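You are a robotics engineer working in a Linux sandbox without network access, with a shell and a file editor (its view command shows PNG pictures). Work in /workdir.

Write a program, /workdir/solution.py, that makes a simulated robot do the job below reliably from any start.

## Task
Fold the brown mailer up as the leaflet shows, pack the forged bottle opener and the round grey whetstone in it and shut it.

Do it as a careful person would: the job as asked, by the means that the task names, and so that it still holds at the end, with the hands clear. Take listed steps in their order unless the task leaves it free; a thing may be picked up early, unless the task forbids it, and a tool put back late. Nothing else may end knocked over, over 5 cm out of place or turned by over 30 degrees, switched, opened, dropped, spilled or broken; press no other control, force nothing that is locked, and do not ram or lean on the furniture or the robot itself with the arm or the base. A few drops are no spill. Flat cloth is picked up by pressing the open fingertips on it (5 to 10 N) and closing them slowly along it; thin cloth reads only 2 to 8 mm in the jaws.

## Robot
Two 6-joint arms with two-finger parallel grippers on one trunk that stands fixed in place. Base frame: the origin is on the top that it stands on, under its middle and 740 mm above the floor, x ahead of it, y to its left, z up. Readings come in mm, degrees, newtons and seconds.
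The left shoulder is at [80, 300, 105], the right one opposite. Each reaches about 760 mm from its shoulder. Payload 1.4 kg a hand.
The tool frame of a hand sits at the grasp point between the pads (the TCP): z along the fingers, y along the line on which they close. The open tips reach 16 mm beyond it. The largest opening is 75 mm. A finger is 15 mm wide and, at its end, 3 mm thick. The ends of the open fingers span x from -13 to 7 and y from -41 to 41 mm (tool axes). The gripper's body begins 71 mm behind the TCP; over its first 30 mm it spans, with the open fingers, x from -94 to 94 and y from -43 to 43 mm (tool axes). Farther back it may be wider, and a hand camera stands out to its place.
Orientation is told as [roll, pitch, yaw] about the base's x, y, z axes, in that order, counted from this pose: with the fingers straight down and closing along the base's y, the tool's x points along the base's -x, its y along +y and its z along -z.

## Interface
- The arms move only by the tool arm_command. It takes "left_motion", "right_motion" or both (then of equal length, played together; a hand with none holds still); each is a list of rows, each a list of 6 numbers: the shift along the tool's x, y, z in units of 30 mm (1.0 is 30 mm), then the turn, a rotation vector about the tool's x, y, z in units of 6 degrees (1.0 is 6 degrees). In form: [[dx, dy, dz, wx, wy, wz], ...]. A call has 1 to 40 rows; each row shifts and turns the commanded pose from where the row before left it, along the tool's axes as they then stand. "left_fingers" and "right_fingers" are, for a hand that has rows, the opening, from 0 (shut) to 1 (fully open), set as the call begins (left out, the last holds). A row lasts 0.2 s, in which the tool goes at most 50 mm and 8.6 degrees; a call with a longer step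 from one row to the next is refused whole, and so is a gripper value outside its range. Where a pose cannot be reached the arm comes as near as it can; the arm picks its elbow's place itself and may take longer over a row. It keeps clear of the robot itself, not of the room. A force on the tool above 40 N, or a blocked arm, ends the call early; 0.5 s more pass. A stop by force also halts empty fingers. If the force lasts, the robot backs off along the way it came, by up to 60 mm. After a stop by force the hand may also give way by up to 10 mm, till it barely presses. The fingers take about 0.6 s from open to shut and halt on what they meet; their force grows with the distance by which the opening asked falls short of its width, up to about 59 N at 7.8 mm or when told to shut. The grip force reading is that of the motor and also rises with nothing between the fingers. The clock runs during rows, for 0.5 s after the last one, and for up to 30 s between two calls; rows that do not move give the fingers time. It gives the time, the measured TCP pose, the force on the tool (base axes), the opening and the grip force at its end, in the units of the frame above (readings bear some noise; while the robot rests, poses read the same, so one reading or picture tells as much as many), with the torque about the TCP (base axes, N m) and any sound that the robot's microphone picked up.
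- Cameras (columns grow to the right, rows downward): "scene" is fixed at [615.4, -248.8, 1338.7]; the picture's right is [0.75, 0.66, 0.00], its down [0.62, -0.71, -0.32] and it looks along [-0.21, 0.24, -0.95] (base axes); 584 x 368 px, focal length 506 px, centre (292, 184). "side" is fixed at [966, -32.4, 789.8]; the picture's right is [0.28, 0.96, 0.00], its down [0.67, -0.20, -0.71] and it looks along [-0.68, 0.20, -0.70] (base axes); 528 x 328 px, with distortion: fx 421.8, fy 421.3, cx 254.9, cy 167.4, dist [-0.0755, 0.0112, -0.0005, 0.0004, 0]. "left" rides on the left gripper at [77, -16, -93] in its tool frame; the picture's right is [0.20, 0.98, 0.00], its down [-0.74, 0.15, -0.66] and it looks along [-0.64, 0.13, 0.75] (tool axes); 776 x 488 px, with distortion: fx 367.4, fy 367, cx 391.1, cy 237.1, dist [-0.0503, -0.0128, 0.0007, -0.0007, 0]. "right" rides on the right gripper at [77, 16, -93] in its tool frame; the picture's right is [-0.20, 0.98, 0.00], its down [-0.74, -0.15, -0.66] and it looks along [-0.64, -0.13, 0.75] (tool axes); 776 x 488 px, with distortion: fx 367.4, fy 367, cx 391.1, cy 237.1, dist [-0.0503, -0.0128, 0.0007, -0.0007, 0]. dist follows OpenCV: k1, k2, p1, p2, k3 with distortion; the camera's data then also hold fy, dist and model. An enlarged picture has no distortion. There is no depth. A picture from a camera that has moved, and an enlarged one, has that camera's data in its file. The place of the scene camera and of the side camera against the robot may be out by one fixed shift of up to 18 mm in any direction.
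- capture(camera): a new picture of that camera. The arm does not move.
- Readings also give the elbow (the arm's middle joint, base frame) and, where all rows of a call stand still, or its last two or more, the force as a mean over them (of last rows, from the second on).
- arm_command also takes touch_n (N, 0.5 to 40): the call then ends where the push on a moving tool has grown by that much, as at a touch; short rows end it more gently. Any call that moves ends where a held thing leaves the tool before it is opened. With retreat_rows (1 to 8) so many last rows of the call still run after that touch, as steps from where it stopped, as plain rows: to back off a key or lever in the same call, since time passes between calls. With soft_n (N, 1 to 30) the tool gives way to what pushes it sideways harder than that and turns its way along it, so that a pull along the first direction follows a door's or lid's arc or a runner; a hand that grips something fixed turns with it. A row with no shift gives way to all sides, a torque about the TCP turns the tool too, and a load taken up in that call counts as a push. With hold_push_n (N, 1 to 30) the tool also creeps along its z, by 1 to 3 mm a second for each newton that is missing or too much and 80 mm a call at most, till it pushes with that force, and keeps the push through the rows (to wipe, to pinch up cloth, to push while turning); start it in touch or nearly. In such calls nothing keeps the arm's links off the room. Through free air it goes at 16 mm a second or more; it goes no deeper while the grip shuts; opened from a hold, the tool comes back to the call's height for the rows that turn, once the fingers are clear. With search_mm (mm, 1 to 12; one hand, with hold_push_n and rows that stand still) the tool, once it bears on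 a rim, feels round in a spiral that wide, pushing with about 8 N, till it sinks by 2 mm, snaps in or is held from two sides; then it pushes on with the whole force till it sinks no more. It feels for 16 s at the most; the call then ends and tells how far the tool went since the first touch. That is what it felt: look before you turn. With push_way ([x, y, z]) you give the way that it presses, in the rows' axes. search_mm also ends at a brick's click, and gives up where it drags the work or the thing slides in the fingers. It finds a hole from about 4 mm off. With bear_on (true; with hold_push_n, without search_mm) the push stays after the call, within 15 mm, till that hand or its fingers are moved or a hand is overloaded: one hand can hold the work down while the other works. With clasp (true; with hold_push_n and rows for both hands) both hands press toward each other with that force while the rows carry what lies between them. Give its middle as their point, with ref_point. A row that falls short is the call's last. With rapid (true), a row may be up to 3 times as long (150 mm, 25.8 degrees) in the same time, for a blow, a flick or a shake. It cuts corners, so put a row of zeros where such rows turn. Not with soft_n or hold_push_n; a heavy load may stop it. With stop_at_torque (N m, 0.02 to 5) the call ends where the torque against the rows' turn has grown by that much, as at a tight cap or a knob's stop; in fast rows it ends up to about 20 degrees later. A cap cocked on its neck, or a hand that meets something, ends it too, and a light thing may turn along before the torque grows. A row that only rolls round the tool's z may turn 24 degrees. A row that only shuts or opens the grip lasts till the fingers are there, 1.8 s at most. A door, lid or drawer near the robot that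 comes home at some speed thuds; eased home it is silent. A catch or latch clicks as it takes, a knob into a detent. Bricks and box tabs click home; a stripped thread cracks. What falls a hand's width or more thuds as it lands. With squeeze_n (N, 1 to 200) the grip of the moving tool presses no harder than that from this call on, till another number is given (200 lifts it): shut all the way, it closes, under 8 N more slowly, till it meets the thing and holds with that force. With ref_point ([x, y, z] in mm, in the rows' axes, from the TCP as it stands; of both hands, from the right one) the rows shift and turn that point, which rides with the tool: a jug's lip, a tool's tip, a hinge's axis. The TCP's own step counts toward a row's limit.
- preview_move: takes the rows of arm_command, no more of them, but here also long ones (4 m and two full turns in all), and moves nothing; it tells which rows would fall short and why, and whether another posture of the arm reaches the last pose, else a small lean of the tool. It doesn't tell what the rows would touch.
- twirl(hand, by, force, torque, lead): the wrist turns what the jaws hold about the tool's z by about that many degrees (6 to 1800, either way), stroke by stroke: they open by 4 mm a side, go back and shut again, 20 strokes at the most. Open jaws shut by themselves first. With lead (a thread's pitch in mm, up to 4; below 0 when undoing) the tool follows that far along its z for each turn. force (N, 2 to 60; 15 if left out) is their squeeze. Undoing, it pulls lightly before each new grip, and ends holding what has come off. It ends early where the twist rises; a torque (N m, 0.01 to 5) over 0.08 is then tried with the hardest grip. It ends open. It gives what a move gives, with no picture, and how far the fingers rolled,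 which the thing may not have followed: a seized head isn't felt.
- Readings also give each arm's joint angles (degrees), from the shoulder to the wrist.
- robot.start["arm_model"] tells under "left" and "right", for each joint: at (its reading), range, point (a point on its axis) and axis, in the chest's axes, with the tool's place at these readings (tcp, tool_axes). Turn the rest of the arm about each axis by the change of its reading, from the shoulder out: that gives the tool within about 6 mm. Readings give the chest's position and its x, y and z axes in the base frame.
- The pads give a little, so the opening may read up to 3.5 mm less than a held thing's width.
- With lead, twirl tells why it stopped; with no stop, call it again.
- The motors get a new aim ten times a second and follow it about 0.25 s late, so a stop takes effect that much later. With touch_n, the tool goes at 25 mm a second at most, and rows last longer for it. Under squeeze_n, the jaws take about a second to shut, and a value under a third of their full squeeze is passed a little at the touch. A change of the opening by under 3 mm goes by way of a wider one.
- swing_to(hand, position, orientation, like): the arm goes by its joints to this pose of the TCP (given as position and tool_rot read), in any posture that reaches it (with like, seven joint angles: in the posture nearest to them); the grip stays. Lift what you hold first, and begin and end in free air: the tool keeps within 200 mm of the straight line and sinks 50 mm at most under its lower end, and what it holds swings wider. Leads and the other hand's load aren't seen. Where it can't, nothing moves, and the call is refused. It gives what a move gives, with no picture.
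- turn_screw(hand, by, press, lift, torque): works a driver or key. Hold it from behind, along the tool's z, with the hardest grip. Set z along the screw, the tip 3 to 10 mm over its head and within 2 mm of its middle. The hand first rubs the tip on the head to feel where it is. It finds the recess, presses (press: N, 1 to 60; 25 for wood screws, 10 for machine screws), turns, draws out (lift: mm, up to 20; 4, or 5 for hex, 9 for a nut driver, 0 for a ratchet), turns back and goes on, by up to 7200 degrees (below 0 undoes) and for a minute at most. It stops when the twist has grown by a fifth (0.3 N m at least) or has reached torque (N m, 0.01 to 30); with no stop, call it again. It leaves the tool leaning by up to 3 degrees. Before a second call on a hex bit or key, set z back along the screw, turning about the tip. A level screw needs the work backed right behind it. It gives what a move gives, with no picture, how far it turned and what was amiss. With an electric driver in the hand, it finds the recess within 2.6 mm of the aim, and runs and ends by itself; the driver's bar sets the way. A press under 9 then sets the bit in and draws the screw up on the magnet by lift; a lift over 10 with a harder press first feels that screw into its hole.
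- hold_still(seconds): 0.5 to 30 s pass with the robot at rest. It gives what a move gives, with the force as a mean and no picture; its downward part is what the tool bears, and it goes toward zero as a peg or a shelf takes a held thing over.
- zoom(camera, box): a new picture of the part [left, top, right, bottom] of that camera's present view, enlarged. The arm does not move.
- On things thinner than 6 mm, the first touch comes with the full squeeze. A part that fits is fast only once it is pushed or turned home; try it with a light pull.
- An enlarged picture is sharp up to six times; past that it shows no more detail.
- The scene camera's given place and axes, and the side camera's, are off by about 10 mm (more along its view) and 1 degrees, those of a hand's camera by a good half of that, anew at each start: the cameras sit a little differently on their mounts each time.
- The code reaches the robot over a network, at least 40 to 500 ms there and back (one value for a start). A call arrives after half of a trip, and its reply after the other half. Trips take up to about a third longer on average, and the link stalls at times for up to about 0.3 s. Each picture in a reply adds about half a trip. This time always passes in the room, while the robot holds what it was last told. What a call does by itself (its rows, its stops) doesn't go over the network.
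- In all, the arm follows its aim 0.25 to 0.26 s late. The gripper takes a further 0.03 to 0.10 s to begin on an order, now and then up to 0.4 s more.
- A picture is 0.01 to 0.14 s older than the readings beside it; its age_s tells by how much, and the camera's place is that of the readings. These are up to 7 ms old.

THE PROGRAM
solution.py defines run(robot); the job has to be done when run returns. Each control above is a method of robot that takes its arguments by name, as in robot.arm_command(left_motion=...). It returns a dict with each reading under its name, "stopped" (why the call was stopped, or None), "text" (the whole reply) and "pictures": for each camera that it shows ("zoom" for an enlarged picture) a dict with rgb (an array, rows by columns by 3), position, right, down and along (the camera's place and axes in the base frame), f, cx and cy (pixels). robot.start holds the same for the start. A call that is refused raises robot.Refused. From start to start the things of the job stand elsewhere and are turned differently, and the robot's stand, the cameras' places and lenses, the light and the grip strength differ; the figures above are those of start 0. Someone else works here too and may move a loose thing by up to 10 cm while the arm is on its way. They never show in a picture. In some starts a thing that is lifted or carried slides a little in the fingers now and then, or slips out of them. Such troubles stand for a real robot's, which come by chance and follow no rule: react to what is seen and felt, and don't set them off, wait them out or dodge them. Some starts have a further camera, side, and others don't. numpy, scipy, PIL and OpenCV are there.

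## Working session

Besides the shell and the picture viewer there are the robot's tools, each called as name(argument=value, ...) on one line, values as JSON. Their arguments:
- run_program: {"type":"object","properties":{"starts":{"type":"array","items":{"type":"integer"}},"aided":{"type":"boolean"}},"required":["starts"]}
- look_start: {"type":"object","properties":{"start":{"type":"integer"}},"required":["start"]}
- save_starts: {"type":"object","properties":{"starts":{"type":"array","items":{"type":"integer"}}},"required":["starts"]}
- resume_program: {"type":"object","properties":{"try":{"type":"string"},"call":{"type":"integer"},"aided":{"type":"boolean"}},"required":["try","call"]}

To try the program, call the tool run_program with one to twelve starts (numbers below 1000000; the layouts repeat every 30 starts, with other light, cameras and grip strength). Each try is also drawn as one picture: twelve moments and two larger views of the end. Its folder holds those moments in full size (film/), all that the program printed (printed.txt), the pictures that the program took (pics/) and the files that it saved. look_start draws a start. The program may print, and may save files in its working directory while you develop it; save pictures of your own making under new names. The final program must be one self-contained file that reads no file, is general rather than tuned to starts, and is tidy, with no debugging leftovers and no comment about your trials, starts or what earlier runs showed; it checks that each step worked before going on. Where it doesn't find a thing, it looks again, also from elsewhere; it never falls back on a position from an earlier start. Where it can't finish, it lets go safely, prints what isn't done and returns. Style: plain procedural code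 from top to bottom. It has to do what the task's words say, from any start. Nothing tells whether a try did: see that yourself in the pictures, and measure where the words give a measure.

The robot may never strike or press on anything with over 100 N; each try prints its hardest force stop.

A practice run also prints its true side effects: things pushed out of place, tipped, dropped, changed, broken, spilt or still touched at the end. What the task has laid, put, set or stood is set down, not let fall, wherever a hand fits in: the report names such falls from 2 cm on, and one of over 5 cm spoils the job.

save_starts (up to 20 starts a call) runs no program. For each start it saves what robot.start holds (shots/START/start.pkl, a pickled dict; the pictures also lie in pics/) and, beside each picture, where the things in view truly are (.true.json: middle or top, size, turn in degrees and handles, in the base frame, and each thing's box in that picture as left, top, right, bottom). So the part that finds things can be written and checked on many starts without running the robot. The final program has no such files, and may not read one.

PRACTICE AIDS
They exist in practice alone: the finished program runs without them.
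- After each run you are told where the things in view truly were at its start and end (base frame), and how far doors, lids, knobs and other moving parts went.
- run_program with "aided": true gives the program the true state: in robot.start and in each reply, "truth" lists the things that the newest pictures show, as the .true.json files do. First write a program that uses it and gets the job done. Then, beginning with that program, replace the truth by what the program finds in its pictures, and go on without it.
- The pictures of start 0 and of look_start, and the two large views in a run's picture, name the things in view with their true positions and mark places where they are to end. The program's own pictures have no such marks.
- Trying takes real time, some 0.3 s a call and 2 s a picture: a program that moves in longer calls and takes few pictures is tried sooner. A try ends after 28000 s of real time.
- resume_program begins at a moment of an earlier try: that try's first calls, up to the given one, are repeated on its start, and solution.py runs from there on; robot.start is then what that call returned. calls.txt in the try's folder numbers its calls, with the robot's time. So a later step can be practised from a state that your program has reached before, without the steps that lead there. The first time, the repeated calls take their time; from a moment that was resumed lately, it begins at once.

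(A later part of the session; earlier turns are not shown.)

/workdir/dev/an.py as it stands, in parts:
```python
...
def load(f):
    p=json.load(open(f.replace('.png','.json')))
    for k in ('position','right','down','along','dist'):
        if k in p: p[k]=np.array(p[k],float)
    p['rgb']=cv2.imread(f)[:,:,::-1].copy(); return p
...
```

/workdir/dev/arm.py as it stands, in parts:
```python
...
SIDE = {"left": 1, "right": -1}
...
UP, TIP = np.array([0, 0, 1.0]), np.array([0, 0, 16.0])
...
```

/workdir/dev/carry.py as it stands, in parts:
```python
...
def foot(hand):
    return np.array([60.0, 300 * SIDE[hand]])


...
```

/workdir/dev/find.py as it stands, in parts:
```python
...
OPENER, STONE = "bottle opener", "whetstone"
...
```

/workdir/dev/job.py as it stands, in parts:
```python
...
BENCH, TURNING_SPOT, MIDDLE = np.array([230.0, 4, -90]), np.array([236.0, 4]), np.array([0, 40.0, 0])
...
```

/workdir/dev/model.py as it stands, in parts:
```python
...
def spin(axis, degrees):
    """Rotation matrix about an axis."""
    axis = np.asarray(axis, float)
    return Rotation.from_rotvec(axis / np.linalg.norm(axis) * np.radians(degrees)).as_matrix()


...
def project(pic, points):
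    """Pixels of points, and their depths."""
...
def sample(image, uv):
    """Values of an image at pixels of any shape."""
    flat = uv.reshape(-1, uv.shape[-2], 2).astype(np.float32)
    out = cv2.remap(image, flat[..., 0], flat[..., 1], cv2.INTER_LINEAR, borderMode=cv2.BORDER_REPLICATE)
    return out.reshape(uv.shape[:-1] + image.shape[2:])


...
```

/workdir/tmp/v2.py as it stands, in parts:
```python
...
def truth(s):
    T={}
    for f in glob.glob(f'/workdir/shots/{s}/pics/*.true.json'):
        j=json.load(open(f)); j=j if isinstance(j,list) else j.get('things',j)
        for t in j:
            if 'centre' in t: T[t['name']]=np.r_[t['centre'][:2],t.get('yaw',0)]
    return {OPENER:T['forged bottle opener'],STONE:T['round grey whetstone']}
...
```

```bash
cd /workdir; cat dev/fit.py; cat dev/ll.sh dev/logs.sh dev/lid.sh; cat tmp/v3.py; cat tmp/v5.py; ls shots; cat dev/sim.py
```

```text
EDGES = edge_samples(4.0)


def hidden(eye, points, own, turns, shifts):
    """Which points (box frame) lie behind some panel other than their own."""
    out = np.zeros(len(points), bool)
    for i, name in enumerate(NAMES):
        e, p = (eye - shifts[i]) @ turns[i], (points - shifts[i]) @ turns[i]
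        for level in (0.4, CARD - 0.4):
            t = (level - e[2]) / np.where(np.abs(p[:, 2] - e[2]) < 1e-6, 1e-6, p[:, 2] - e[2])
            hit = e[:2] + t[:, None] * (p[:, :2] - e[:2])
            out |= (own != i) & (t > 0) & (t < 1) & inside(name, hit, 0.3) & (np.abs(p[:, 2] - level) > 2)
    return out


def outlines(eye, folds):
    """The edges that show from a place: panel, point and outward normal in the flat cut, and kind
    (0 a rim, 1 a flat crease, 2 a bent one)."""
    panel, xy, normal, beyond = EDGES
    turns, shifts = panel_frames(folds)
    eyes = np.einsum("nji,nj->ni", turns, eye - shifts)
    inner = eyes[:, 2] > CARD / 2
    bend = np.array([folds.get(name, 0.0) for name in NAMES])[np.maximum(panel, beyond)] * (beyond >= 0)
    mitre = CARD / 2 * np.tan(np.radians(np.minimum(bend, 100)) / 2) * np.where(inner[panel], -1, 1)
    near = np.c_[xy + normal * mitre[:, None], CARD * inner[panel]]
    alike = inner[panel] == inner[beyond]
    kind = np.where((beyond >= 0) & alike, 1 + (np.abs(bend) > 20), 0)
    keep = (beyond < 0) | alike | ~inner[panel]
    sight = eyes[panel] - near
    thick = (beyond < 0) & (np.sum(sight[:, :2] * normal, 1) > 0.3 * np.linalg.norm(sight, axis=1))
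    far = near * [1, 1, -1] + [0, 0, CARD]
    panel, flat, normal, kind = (np.concatenate([a[keep], b[thick]]) for a, b in ((panel, panel), (near, far), (normal, normal), (kind, kind)))
    shown = ~hidden(eye, np.einsum("nij,nj->ni", turns[panel], flat) + shifts[panel], panel, turns, shifts)
    return panel[shown], flat[shown], normal[shown], kind[shown]


def fit_edges(pic, colour, block, folds, keys, about, spread, x, reaches):
    """Draws the model onto the nearest edges; x holds the camera's turn and shift and the changes of the named folds."""
    height, width = colour.shape[:2]

    def guess(x):
        turn = Rotation.from_rotvec(np.radians(x[:3])).as_matrix()
        return moved(pic, turn, x[3:6], about), {**folds, **{k: folds.get(k, 0) + d for k, d in zip(keys, x[6:])}}

    def place(x, flat, index):
        cam, f = guess(x)
        turns, shifts = panel_frames(f)
        return project(cam, np.einsum("nij,nj->ni", turns[index], flat) + shifts[index])

    brown = None
    for reach in reaches:
        cam, f = guess(x)
        panel, flat, normal, kind = outlines(cam["position"], f)
        uv, depth = place(x, flat, panel)
        along = place(x, flat + np.c_[-normal[:, 1], normal[:, 0], 0 * depth], panel)[0] - uv
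        inward = place(x, flat - np.c_[normal, 0 * depth], panel)[0] - uv
        across = np.stack([along[:, 1], -along[:, 0]], 1) / (np.linalg.norm(along, axis=1)[:, None] + 1e-9)
        across *= -np.sign(np.sum(across * inward, 1))[:, None]
        scale = -np.sum(across * inward, 1)
        ok = (depth > 30) & (uv[:, 0] > 3) & (uv[:, 0] < width - 4) & (uv[:, 1] > 3) & (uv[:, 1] < height - 4)
        ok &= (scale > 0.05 * pic["f"] / np.maximum(depth, 1)) & (sample(block, np.clip(uv, -9, 2000)[None])[0] == 0)
        if ok.sum() < 12:
            return None
        index, flat, uv, across, scale, kind = panel[ok], flat[ok], uv[ok], across[ok], scale[ok], kind[ok, None]
        steps = np.arange(-reach - 8, reach + 8.1, 1.0)
        line = sample(colour, uv[:, None] + across[:, None] * steps[None, :, None])
        if brown is None or reach < 20:
            within = sample(colour, (uv - across * np.minimum(8 * scale, 25)[:, None])[None])[0]
            warm = within[within[:, 1] > 0.02]
            if len(warm) < 8:
                return None
            warm = warm[warm[:, 1] + warm[:, 2] >= np.percentile(warm[:, 1] + warm[:, 2], 40)]
            brown = np.median(warm, 0)
        like = np.clip(1.3 - np.hypot((line[..., 1] - brown[1]) / 0.16, (line[..., 2] - brown[2]) / 0.22), 0, 1)
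        like *= np.clip((line[..., 0] - brown[0] + 1.3) / 0.4, 0, 1)
        n = 2 * reach + 1

        def mean(a, lo, hi):
            return np.mean([a[:, 8 + k:8 + k + n] for k in range(lo, hi + 1)], 0)

        wide = 7 if reach > 15 else 3
        card_in, card_out = mean(like, -wide, -1), mean(like, 1, wide)
        jump = mean(line, 1, 1) - mean(line, -1, -1)
        sharp = np.sqrt(jump[..., 0] ** 2 + 2 * jump[..., 1] ** 2 + 2 * jump[..., 2] ** 2)
        valley = np.minimum(mean(line[..., 0], -8, -5), mean(line[..., 0], 5, 8)) - mean(line[..., 0], -1, 1)
        rim = np.clip(card_in - card_out, 0, 1) if reach > 15 else np.minimum(sharp * 4, 1 + sharp / 4) * card_in
        crease = np.where(kind == 2, np.minimum(sharp * 6, 1 + sharp / 4), np.clip(valley * 12, 0, 2)) * card_in * card_out
        score, offsets = np.where(kind == 0, rim, crease), steps[8:8 + n]
        best = np.argmax(score * np.exp(-0.5 * (offsets / reach) ** 2), 1)
        rows = np.arange(len(best))
        a, b, c = (score[rows, np.clip(best + k, 0, n - 1)] for k in (-1, 0, 1))
        found = offsets[best] + np.clip(0.5 * (a - c) / np.minimum(a - 2 * b + c, -1e-6), -0.5, 0.5)
        weight = np.clip((b - 0.2) / 0.5, 0, 1) * (best > 0) * (best < n - 1) * np.where(kind[:, 0] == 0, 1.0, 0.25)
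        target = uv + across * found[:, None]
        for tight in (0.6, 0.35, 0.25):
            now = place(x, flat, index)[0]
            miss = np.sum((target - now) * across, 1)
            slope = np.stack([np.sum((place(x + 0.05 * e, flat, index)[0] - now) * across, 1) / 0.05 for e in np.eye(len(x))], 1)
            noise = max(tight * reach, 1.0)
            w = weight / (1 + (miss / noise) ** 2) ** 2 / (2.5 * noise) ** 2
            info = slope.T @ (slope * w[:, None]) + np.diag(1 / spread ** 2)
            x = x + np.linalg.solve(info, slope.T @ (w * miss) - x / spread ** 2)
    cam, f = guess(x)
    good = (np.abs(miss) < 1.5) & (weight > 0.1)
    return {"camera": cam, "folds": f, "change": x, "cover": np.linalg.inv(info), "sd": np.sqrt(np.diag(np.linalg.inv(info))), "good": int(good.sum()),
            "merit": good.sum() - 0.3 * (~good).sum() - 2 * np.sum((x / spread) ** 2), "share": good.mean(), "seen": np.bincount(index, minlength=len(NAMES)),
            "hits": np.bincount(index[good], minlength=len(NAMES)), "marks": (now, good)}


def fit_view(pic, folds, loose, turn_sd, shift_sd, about, reaches, block):
    """Fits a camera (given in the box's frame) and the loose folds {name: spread} to a picture, from several first guesses."""
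    colour = tint(cv2.GaussianBlur(pic["rgb"], (0, 0), 0.8))
    spread = np.concatenate([np.broadcast_to(turn_sd, 3), np.broadcast_to(shift_sd, 3), list(loose.values())])
    fits, steps = [], np.diag(spread)

    def attempt(x, reaches):
        fit = fit_edges(pic, colour, block, folds, list(loose), about, spread, x, reaches)
        fits.extend([fit] if fit else [])
        return max(fits, key=lambda fit: fit["merit"], default=None)

    best = attempt(0 * spread, reaches)
    if best is None or best["share"] < 0.8:
        for step in (steps[3], -steps[3], steps[4], -steps[4]):
            best = attempt(step, reaches)
    if best is not None and best["share"] < 0.8:
        for step in np.r_[steps[6:], -steps[6:]]:
            best = attempt(best["change"] + step, (12, 6, 4, 3))
    return best
#!/bin/bash
# lid-phase logs without the tray's folds
W=400 /workdir/dev/logs.sh "$@" | sed -E 's/ ~?(outer|top|inner|fe|be|front|back).?=[-0-9]+( |$)/ /g; s/ ~?(outer|top|inner|fe|be|front|back).?=[-0-9]+( |$)/ /g; s/ ~?(outer|top|inner|fe|be|front).?=[-0-9]+//g; s/ ~[a-z]+[-+]?=[-0-9]+//g; s/ +/ /g' | cut -c1-200
#!/bin/bash
# logs.sh [PATTERN]: logs of the newest run number
n=$(ls /workdir/runs | tail -1 | cut -c1-3); for d in /workdir/runs/${n}_*; do echo "== $(basename $d)"; grep -E "${1:-.}" $d/log.txt | cut -c1-${W:-230}; done; date +%T
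#!/bin/bash
# lid.sh EXPERIMENT [x y yaw] [folds]: replica from a finished tray
e=$1; shift; cd /workdir; python3 dev/build.py $e; python3 dev/sim.py ${1:-238} ${2:-0} ${3:--90} front=90 back=90 front_ear=90 back_ear=90 outer=90 top=90 inner=90 "${@:4}" | sed -E 's/ ~?(outer|top|inner|fe|be|front|back).?=[-0-9]+//g' | grep -v "SIM click" | cut -c1-220
exec(open('/workdir/tmp/v2.py').read().split("if 'shots'")[0])
out=[]
for s in sorted(map(int,os.listdir('/workdir/shots'))):
    class R: start=pickle.load(open(f'/workdir/shots/{s}/start.pkl','rb'))
    begin(R); T=truth(s); state['things']=T; P=[]
    for cam in ('scene',):
        pic=dict(R.start['pictures'][cam]); pic['mask']=robot_mask(pic); P.append(pic)
    state['belief'][:3]=find_blank(P[0],np.array([300.,0]),520,range(0,360,5))[0]
    grid,room=ground_map(P); g=cv2.resize(grid,None,fx=1.75,fy=1.75); im=sample(P[0]['rgb'],project(P[0],np.dstack([g,0*g[...,0]]))[0])[:,:,::-1].copy()
    im[cv2.resize(room,im.shape[1::-1])<3]//=3; px=lambda p:tuple(np.round((np.array(p[:2])-[-500,-800])*.175).astype(int).tolist()); o=[]
    for n in T:
        if in_the_way(n):
            for h,c in (('left',(0,0,255)),('right',(255,0,0))):
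                p,r=parking(n,h,grid,room)[0]; o+=[n[:2],h[0],p.astype(int).tolist(),round(r)]; cv2.circle(im,px(p),5,c,-1 if r>0 else 1)
    cv2.circle(im,px(TURNING_SPOT),44,(0,255,255)); print(s,*o); im=im[::-1].copy()[15:265,30:250]; cv2.putText(im,str(s),(3,16),0,.6,(0,255,255),2); out.append(im)
out+=[out[0]*0]*2; cv2.imwrite('s.png',np.vstack([np.hstack(out[i:i+8]) for i in range(0,32,8)]))
exec(open('/workdir/tmp/v2.py').read().split("if 'shots'")[0])
for s in sorted(map(int,os.listdir('/workdir/shots'))):
    class R: start=pickle.load(open(f'/workdir/shots/{s}/start.pkl','rb'))
    begin(R); L=None; o=[]
    for f in glob.glob(f'/workdir/shots/{s}/pics/*.true.json'):
        j=json.load(open(f)); j=j if isinstance(j,list) else j.get('things',j)
        for t in j:
            if t['name']=='leaflet': L=t
    t=time.time()
    for c in ('scene','side'):
        pic=dict(R.start['pictures'][c]); pic['mask']=robot_mask(pic); f,sc=find_leaflet(pic); o+=['%.2f'%sc,f.astype(int)]
    print(s,*o,np.r_[(L['centre']+spin(UP,L['yaw'])@[0,-96,0])[:2],L['yaw']%360].astype(int) if L else '','%.1f'%(time.time()-t))
0
10
12
13
14
15
16
17
18
19
2
20
21
22
23
24
25
26
27
28
3
30
31
35
4
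41
6
7
8
9
"""My own rough replica (measured sizes, guessed card law) for checking motions: sim.py [x y yaw] [fold=deg ...]"""
import sys,os,time,pickle,numpy as np,cv2,mujoco
from scipy.spatial.transform import Rotation as Ro
from scipy.spatial import ConvexHull
os.chdir('/workdir/tmp'); G={}
exec(compile(open(os.environ.get('SOL','/workdir/solution.py')).read(),'solution','exec'),G)
PANELS,NAMES,SIDE,FINGER,forward,inverse=[G[k] for k in('PANELS','NAMES','SIDE','FINGER','forward','inverse')]
sys.path.insert(0,'/workdir/dev'); import selfc; MARGIN=selfc.make(G)
R0=np.diag([-1.,1,-1]); MU=float(os.environ.get('MU',1.2)); KC=float(os.environ.get('KC',.7)); MT=float(os.environ.get('MT',.33))
def f(v): return ' '.join('%.6g'%x for x in np.ravel(v))
def bx(x0,x1,y0,y1,z0,z1): return np.array([(x,y,z) for x in(x0,x1) for y in(y0,y1) for z in(z0,z1)],float)
def cyl(a,b,r,n=10):
    a,b=np.array(a,float),np.array(b,float); d=(b-a)/np.linalg.norm(b-a); u=np.cross(d,[.3,.5,.8]); u/=np.linalg.norm(u); v=np.cross(d,u)
    return np.array([p+r*(np.cos(t)*u+np.sin(t)*v) for p in(a,b) for t in np.arange(n)*2*np.pi/n])
GEO={}; assets=[]
def geom(name,P,col,extra=''):
    GEO[name]=(P,col); assets.append(f'<mesh name="{name}" vertex="{f(P/1000)}"/>'); return f'<geom name="{name}" type="mesh" mesh="{name}" {extra}/>'
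def inert(m,p=(0,0,0),i=1e-3): return f'<inertial mass="{m}" pos="{f(p)}" diaginertia="{i} {i} {i}"/>'
def arm(h):
    s=SIDE[h]; c=(90,90,100) if s>0 else (110,90,70); E=f'contype="{2 if s>0 else 4}" conaffinity="{13 if s>0 else 11}" priority="1" friction="{MU} .005 .0001"'
    fl=np.radians([.33,.75,.5,.33,.5,.5])*[80,80,80,10,10,10]; dm=[5,5,5,1,1,1]
    J=lambda i,ax:f'<joint name="{h}{i}" axis="{f(ax)}" damping="{dm[i]}" frictionloss="{fl[i]}" armature="{.03 if i<3 else .005}" solreffriction=".004 1" solimpfriction=".99 .999 .001"/>'
    fo=252.24*np.array([-np.sin(np.radians(13.76)),0,np.cos(np.radians(13.76))]); fing=''
    for sd in(-1,1):
        S=G['finger_points'](0,sd); gs=''.join(geom(f'{h} finger{sd} {i}',np.r_[S[i],S[i+1]],c,E) for i in range(len(S)-1))+geom(f'{h} finger{sd} root',bx(-85,10,0,sd*26,-71,-57),c,E)
        fing+=f'<body name="{h}f{sd}" gravcomp="1">{inert(.07,i=1e-4)}<joint name="{h}f{sd}" type="slide" axis="0 {sd} 0" range="0 .0375" damping="30" armature=".3" solreflimit=".004 1"/>{gs}</body>'
    hand=geom(h+' rail',bx(-94,10,-43,43,-92,-71),c,E)+geom(h+' motor',cyl((-44,0,-90),(-44,0,-195),30),c,E)+geom(h+' camera',bx(70,104,-16*s-17,-16*s+17,-122,-86),c,E)+geom(h+' stalk',cyl((-20,0,-122),(80,-16*s,-112),9,6),c,E)
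    return f'''<body gravcomp="1" pos="{f([.06,.3*s,.105])}">{inert(.5)}{J(0,(0,0,-s))}{geom(h+' base',cyl((0,0,-100),(0,0,35),50),c,'contype="0" conaffinity="9"')}
<body gravcomp="1" pos=".02 0 0">{inert(1.4,(0,0,.13),.01)}{J(1,(0,1,0))}{geom(h+' upper',cyl((0,0,0),(0,0,290),40),(200,200,200),E)}
<body gravcomp="1" pos="0 0 .264">{inert(1,fo/2000,.006)}{J(2,(0,1,0))}{geom(h+' fore',cyl((-50,0,0),fo*1.1,33),(200,200,200),E)}
<body gravcomp="1" pos="{f(fo/1000)}">{inert(.45,(0,0,.05))}{J(3,(0,1,0))}{geom(h+' wrist',cyl((0,0,-20),(0,0,74),36),c,E)}{geom(h+' wrist motor',cyl((-100,0,74),(30,0,74),30),c,E)}
<body gravcomp="1" pos="0 0 .074">{inert(.35)}{J(4,(-s,0,0))}
<body gravcomp="1">{inert(.1)}{J(5,(0,0,-s))}<body name="{h}" gravcomp="1" pos=".0441 0 .1659">{inert(.6,(-.03,0,-.1))}{hand}{fing}</body></body></body></body></body></body></body>'''
def panel(n,origin):
    par,(px,py),(dx,dy),out=PANELS[n]; o=np.array([px,py,1.5]) if par else np.array([0,0,1.5]); out=np.array(out,float)
    P=np.array([(x,y,z) for x,y in out for z in(0,3)])-o; a=ConvexHull(out).volume
    j=f'<joint name="{n}" axis="{dy} {-dx} 0" stiffness="{KC*hl(n)/1000}" damping="{.06*KC*hl(n)/1000}" armature="2e-5" frictionloss="{.12*hl(n)/1000}" range="{-5 if n=="lid" else -12} {175 if n[-4:-1] in ("ear","ing") or n=="tuck" else 140}" solreffriction=".004 1" solimpfriction=".99 .999 .001" solreflimit=".004 1"/>' if par else '<freejoint name="box"/>'
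    col=(215,165,110) if n[:3] in('bas','lid','out') else (225,140,90) if 'ear' in n or 'wing' in n else (195,170,120)
    if not par: j+='<geom name="sole" type="box" size=".0983 .054 .0016" mass="1e-4" contype="0" conaffinity="8"/>'
    return f'<body name="{n}" pos="{f((o-origin)/1000)}">{j}{geom(n,P,col,f"""mass="{a*8e-7}" contype="1" conaffinity="15" """)}'+''.join(panel(k,o) for k in NAMES if PANELS[k][0]==n)+'</body>'
def hl(n): return {'fro':190,'bac':190,'lid':175,'tuc':165,'out':105,'top':99,'inn':98,'win':92}[n[:3]] if 'ear' not in n else 53
THINGS=[('opener',bx(-66,66,-9,9,-8.5,8.5),(50,50,50)),('stone',cyl((0,0,-8.5),(0,0,8.5),27.5,14),(170,170,170))]
body=arm('left')+arm('right')+panel('base',np.zeros(3))+''.join(f'<body name="{n}" pos="{-.3} {.2*i-.1} .009"><freejoint name="{n}"/>{geom(n,P,c,"""mass=".1" contype="1" conaffinity="15" """)}</body>' for i,(n,P,c) in enumerate(THINGS))
post=geom('post',cyl((10,0,4),(10,0,25),55),(60,60,90),'contype="8" conaffinity="7"')+geom('pole',cyl((10,0,25),(10,0,700),16),(60,60,90),'contype="8" conaffinity="7"')
act=''.join(f'<position name="{h}{i}" joint="{h}{i}" kp="{80 if i<3 else 10}"/>' for h in SIDE for i in range(6))+''.join(f'<position name="{h}f" joint="{h}f1" kp="30000" forcerange="-100 100"/>' for h in SIDE)
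ex=''.join(f'<exclude body1="{a}" body2="{b}"/>' for t in'+-' for a,b in(('outer'+t,'inner'+t),('base','inner'+t)))
m=mujoco.MjModel.from_xml_string(f'''<mujoco><option timestep=".002" integrator="implicitfast" cone="elliptic" impratio="10"/><default><geom friction="{MT} .005 .0001" solref=".004 1" solimp=".95 .99 .001"/></default>
<asset>{''.join(assets)}</asset><worldbody><geom name="table" type="plane" size="2 2 .1" contype="8" conaffinity="7"/>{post}{body}</worldbody><contact>{ex}</contact>
<equality>{''.join(f'<joint joint1="{h}f1" joint2="{h}f-1" solref=".004 1" solimp=".99 .999 .001"/>' for h in SIDE)}</equality><actuator>{act}</actuator></mujoco>''')
d=mujoco.MjData(m); QA={h:[m.joint(f'{h}{i}').qposadr[0] for i in range(6)] for h in SIDE}; HI=[m.joint(n).qposadr[0] for n in NAMES[1:]]
FACES={}
for n,(P,c) in GEO.items():
    H=ConvexHull(P); F={}
    for s_,e in zip(H.simplices,H.equations): F.setdefault(tuple(np.round(e,3)),set()).update(s_)
    FACES[n]=[(np.array(e[:3]),list(i)) for e,i in F.items()]
def render(eye,at,size=(400,280),span=420,label=''):
    eye,at=np.array(eye,float),np.array(at,float); a=at-eye; D=np.linalg.norm(a); a/=D; r=np.cross(a,[0,0,1]); r/=np.linalg.norm(r); M=np.stack([r,np.cross(a,r),a]); W,H=size; fo=W*D/span
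    im=np.full((H,W,3),235,np.uint8); Z=np.zeros((H,W))
    for n,(P,c) in GEO.items():
        b=m.geom(n).bodyid[0]; R=d.xmat[b].reshape(3,3); Q=(P@R.T+d.xpos[b]*1000-eye)@M.T
        if Q[:,2].min()<50: continue
        U=Q[:,:2]/Q[:,2:]*fo+[W/2,H/2]
        for nn,i in FACES[n]:
            N=M@R@nn; k=N@Q[i[0]]
            if k>=0: continue
            x0,y0=np.maximum(U[i].min(0).astype(int)-1,0); x1,y1=np.minimum(U[i].max(0).astype(int)+2,[W,H])
            if x1<=x0 or y1<=y0: continue
            mk=np.zeros((y1-y0,x1-x0),np.uint8); hull=cv2.convexHull(np.round((U[i]-[x0,y0])*16).astype(np.int32)); cv2.fillConvexPoly(mk,hull,1,8,4); cv2.polylines(mk,[hull],True,2,1,8,4)
            iz=np.minimum((N[0]*(np.arange(x0,x1)-W/2)[None]/fo+N[1]*(np.arange(y0,y1)-H/2)[:,None]/fo+N[2])/k,1/Q[i,2].min())
            ok=(mk>0)&(iz>Z[y0:y1,x0:x1]); Z[y0:y1,x0:x1][ok]=iz[ok]; sh=.65+.35*abs((R@nn)@[.3,.4,.87])
            im[y0:y1,x0:x1][ok]=(np.array(c[::-1])*sh*np.where(mk[ok]==2,.6,1)[:,None]).astype(np.uint8)
    cv2.putText(im,label,(4,16),0,.5,(0,0,200),1); return im
class Sim:
    class Refused(Exception): pass
    def __init__(s,box,folds={}):
        s.cmd={}; s.open={h:.0375 for h in SIDE}; s.sq={h:59 for h in SIDE}; f0=np.array([folds.get(n,0.) for n in NAMES[1:]]); s.rest=np.maximum(f0-7,0); s.peak=np.where(f0>0,(f0+1)/.6,0); s.shots=[]; s.latched={}; s.hits={}
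        for h in SIDE:
            q=np.array([0,24.8,75,80,90,0.]); d.qpos[QA[h]]=np.radians(q-[0,0,0,0,90,0]); s.cmd[h]=forward(h,q)
            for sd in(1,-1): d.joint(f'{h}f{sd}').qpos=.0375
        s.q={h:d.qpos[QA[h]].copy() for h in SIDE}; d.qpos[HI]=np.radians(f0)
        d.joint('box').qpos=[box[0]/1000,box[1]/1000,.0015,np.cos(np.radians(box[2]/2)),0,0,np.sin(np.radians(box[2]/2))]; mujoco.mj_forward(m,d); s.start=s.reply()
    def folds(s): return dict(zip(NAMES[1:],np.degrees(d.qpos[HI])))
    def box(s): R=d.body('base').xmat.reshape(3,3); return np.r_[d.body('base').xpos[:2]*1000,np.degrees(np.arctan2(R[1,0],R[0,0]))],np.degrees(np.arccos(min(R[2,2],1)))
    def reply(s):
        r={'time':d.time,'stopped':None,'text':'','pictures':{}}
        for h in SIDE:
            r[h+'_position']=d.body(h).xpos*1000; r[h+'_tool_rot']=Ro.from_matrix(d.body(h).xmat.reshape(3,3)@R0).as_euler('xyz',degrees=True)
            r[h+'_joint angles']=np.insert(np.degrees(d.qpos[QA[h]])+[0,0,0,0,90,0],2,0); r[h+'_width']=round(max(d.joint(h+'f1').qpos[0]*2000,0),1); r[h+'_grip_force']=0
        b,t=s.box(); F=s.folds()
        r['truth']=[{'name':'brown mailer','centre':[*b[:2],round(d.body('base').xpos[2]*1000)],'yaw':b[2],'tilt':round(t)}]+[{'name':k,'now':F[v]} for k,v in G['TN'].items()]
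        return r
    def tick(s,goal):
        for h in SIDE:
            s.q[h]+=(goal[h]-s.q[h])*.12; i=m.actuator(h+'0').id; d.ctrl[i:i+6]=s.q[h]; a=m.actuator(h+'f'); c=d.ctrl[a.id] if d.time else .0375
            d.ctrl[a.id]=c+np.clip((s.open[h] or -.004)-c,-.0012,.0012); a.forcerange=[-2*s.sq[h],100]
        th=np.degrees(d.qpos[HI]); want=.6*th-6; s.rest=np.maximum(s.rest,want*.8); s.rest+=np.maximum(want-s.rest,0)*.02/3
        s.peak=np.maximum(s.peak,th)
        for i,n in enumerate(NAMES[1:]):
            if not any(i in ii for ii in s.latched.values()): m.jnt_stiffness[m.joint(n).id]=.88*hl(n)/1000/np.radians(max(.46*s.peak[i]+7,14))
        for t in'+-':
            ii=[NAMES.index(k+t)-1 for k in('outer','top','inner')]; P=d.body('inner'+t); e=d.body('base').xmat.reshape(3,3).T@(P.xpos+P.xmat.reshape(3,3)@[float(t+'.0564'),0,0]-d.body('base').xpos)*1000
            if t not in s.latched and abs(e[0])>89 and abs(e[0])<96 and e[2]<4.5 and th[ii[2]]>40:
                s.latched[t]=ii; G['print']('   SIM click',t)
                for i in ii: m.joint(NAMES[i+1]).stiffness=5
        if len(s.latched)==2:
            s.latched['tray']=[i for i,n in enumerate(NAMES[1:]) if n[:3] not in('lid','tuc','win')]
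            for i in s.latched['tray']: j=m.joint(NAMES[i+1]); j.stiffness=20; j.damping=.3; j.armature=2e-3; m.geom(NAMES[i+1]).contype=0; m.geom(NAMES[i+1]).conaffinity=7
            m.geom('base').contype=0; m.geom('base').conaffinity=7
        for ii in s.latched.values(): s.rest[ii]=90
        m.qpos_spring[HI]=np.radians(s.rest); mujoco.mj_step(m,d,10)
        for i,c in enumerate(d.contact):
            a,b=m.geom(c.geom1).name,m.geom(c.geom2).name; ra,rb=a.startswith(('left','right')),b.startswith(('left','right'))
            if ra or rb:
                if not ra: a,b=b,a
                F=np.zeros(6); mujoco.mj_contactForce(m,d,i,F)
                if F[0]>.05: k=(a,b); s.hits[k]=max(s.hits.get(k,0),F[0])
    def run(s,T):
        goal={h:np.radians(inverse(h,*s.cmd[h])[0]-[0,0,0,0,90,0]) for h in SIDE}; old=getattr(s,'goal',goal); n=int(round(T/.02))
        for i in range(n): s.tick({h:old[h]+(goal[h]-old[h])*min((i+1)/10,1) for h in SIDE})
        s.goal=goal
    def arm_command(s,**k):
        s.hits={}; s.run(.2); worst=(99,'')
        for h in SIDE:
            if h+'_fingers' in k: s.open[h]=k[h+'_fingers']*.0375
            if 'squeeze_n' in k and h+'_motion' in k: s.sq[h]=min(k['squeeze_n'],59)
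        for i in range(len(k.get('left_motion') or k['right_motion'])):
            for h in SIDE:
                if h+'_motion' in k: r=np.array(k[h+'_motion'][i]); p,R=s.cmd[h]; s.cmd[h]=(p+R@r[:3]*30,R@Ro.from_rotvec(np.radians(r[3:]*6)).as_matrix())
            s.run(.2); worst=min(worst,MARGIN(*[inverse(h,*s.cmd[h])[0] for h in SIDE]))
        if worst[0]<15: G['print']('   SIM SELF %.0f %s'%worst)
        s.run(.7 if 'squeeze_n' not in k else 2)
        bad={f'{a}/{b}':round(float(v),1) for(a,b),v in s.hits.items() if 'finger' not in a or b.startswith(('left','right','po')) or (b=='table' and a[-1]!='0') or os.environ.get('ALL')}
        if bad: G['print']('   SIM HIT',bad)
        return s.reply()
    def hold_still(s,seconds): s.run(seconds); return s.reply()
    def capture(s,camera): s.run(.2); return {'text':''}
    def shot(s,label,eye=(250,-600,450),at=(0,0,50),span=480):
        b,_=s.box(); B=G['spin']((0,0,1),b[2]); c=np.r_[b[:2],0]; s.shots.append(render(c+B@eye,c+B@at,span=span,label=str(label)))
def look(h,loose=None,**k):
    G['call']('capture',camera=h); st=G['state']; st['belief'][:3]=S.box()[0]+rng.normal(0,NOISE,3)*[1,1,.3]; F=S.folds()
    st['folds']={**st['folds'],**{n:F[n]+rng.normal(0,NOISE*2) for n in loose or {}}}; return {'good':200,'share':.8}
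if __name__=='__main__':
    a=[x for x in sys.argv[1:] if '=' not in x]; NOISE=float(os.environ.get('NOISE',0)); rng=np.random.default_rng(int(os.environ.get('SEED',0)))
    F={}
    for x in sys.argv[1:]:
        if '=' in x: k,v=x.split('='); F.update({n:float(v) for n in NAMES if n==k or n[:-1]==k.replace('_',' ') or n==k.replace('_',' ')})
    S=Sim([float(x) for x in a],F); G.update(look=look,picture=lambda c:None,find_blank=lambda *a:(S.box()[0],.8),find_mount=lambda h:True,shot=S.shot,BLOB=None,SIM=S,dump=lambda:0); t=time.time(); G['run'](S)
    print(open('log.txt').read(),'sim %.0f s, real %.0f s'%(d.time,time.time()-t))
    if S.shots:
        c=3 if len(S.shots)<=9 else 4; I=S.shots+[S.shots[0]*0]*(-len(S.shots)%c); cv2.imwrite('s.png',np.vstack([np.hstack(I[i:i+c]) for i in range(0,len(I),c)]))
```

```bash
cd /workdir/tmp; cat v2.py | head -30; cat > v6.py <<'E'
exec(open('/workdir/tmp/v2.py').read().split("if 'shots'")[0])
out=[]
for s in sorted(map(int,os.listdir('/workdir/shots'))):
    if s==30: continue
    T=truth(s); L=B=None
    for f in glob.glob(f'/workdir/shots/{s}/pics/*.true.json'):
        j=json.load(open(f)); j=j if isinstance(j,list) else j.get('things',j)
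        for t in j:
            if t['name']=='leaflet': L=t
            if t['name']=='brown mailer': B=t
    class R: start=pickle.load(open(f'/workdir/shots/{s}/start.pkl','rb'))
    pic=R.start['pictures']['scene']; k=.2
    g=np.stack(np.meshgrid(np.arange(-250,850,1/k),np.arange(-650,750,1/k)),-1); im=sample(pic['rgb'],project(pic,np.dstack([g,0*g[...,0]]))[0])[:,:,::-1].copy()
    px=lambda p:tuple(np.round((np.array(p[:2])-[-250,-650])*k).astype(int).tolist())
    if L:
        C=[L['centre']+spin(UP,L['yaw'])@[a*210,b*96,0] for a,b in((-1,-1),(1,-1),(1,1),(-1,1))]; cv2.polylines(im,[np.array([px(c) for c in C])],True,(255,0,255),1); cv2.line(im,px(C[0]),px(C[1]),(255,0,255),3)
    for n,t in T.items(): cv2.circle(im,px(t),5,(0,0,255) if n==OPENER else (255,0,0),2)
    cv2.circle(im,px(TURNING_SPOT),50,(0,255,255))
    for h in SIDE: cv2.circle(im,px(foot(h)),4,(0,255,0),-1)
    im=im[::-1].copy(); cv2.putText(im,str(s),(3,16),0,.6,(0,255,255),2); out.append(im)
out+=[out[0]*0]*3; cv2.imwrite('s.png',np.vstack([np.hstack(out[i:i+8]) for i in range(0,32,8)]))
E
python3 v6.py
```

```text
import glob,pickle,os,json,time,sys
os.chdir('/workdir/tmp'); exec(open('/workdir/solution.py').read()); print=builtins.print
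def truth(s):
    T={}
    for f in glob.glob(f'/workdir/shots/{s}/pics/*.true.json'):
        j=json.load(open(f)); j=j if isinstance(j,list) else j.get('things',j)
        for t in j:
            if 'centre' in t: T[t['name']]=np.r_[t['centre'][:2],t.get('yaw',0)]
    return {OPENER:T['forged bottle opener'],STONE:T['round grey whetstone']}
def show(r,t,n): return '%5.2f'%r[1]+(' %4d %4d'%tuple(r[0][:2]-t[:2])+(' %4d'%wrapped(r[0][2]-t[2]) if n==OPENER else '') if r[0] is not None else ' none')
if 'shots' in sys.argv:
  for s in sorted(map(int,os.listdir('/workdir/shots'))):
    class R: start=pickle.load(open(f'/workdir/shots/{s}/start.pkl','rb'))
    begin(R); T=truth(s); o=[]; t=time.time()
    for cam in ('scene','side'):
        pic=dict(R.start['pictures'][cam]); pic['mask']=robot_mask(pic)
        o+=[show(find_thing(n,pic,np.array([300.,0]),720,4.0),T[n],n) for n in T]
    print('%2d'%s,' |'.join(o),'%.1f'%(time.time()-t))
else:
  for f in sorted(glob.glob('/workdir/runs/057*/view_*.pkl')):
    tag,h,pic,T,w=pickle.load(open(f,'rb')); t=time.time()
    if tag=='scene': print(f[18:26],[show(find_thing(n,pic,np.array([300.,0]),720,4.0),T[n],n) for n in T])
    elif 'held' not in tag:
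        n=OPENER if 'opener' in tag else STONE; r=find_thing(n,pic,T[n][:2]+[20,-20],120,3.0); r2=find_thing(n,pic,r[0][:2],100,2.0)
        print('   ',tag,show(r,T[n],n),'|',show(r2,T[n],n),'%.1f'%(time.time()-t))
```

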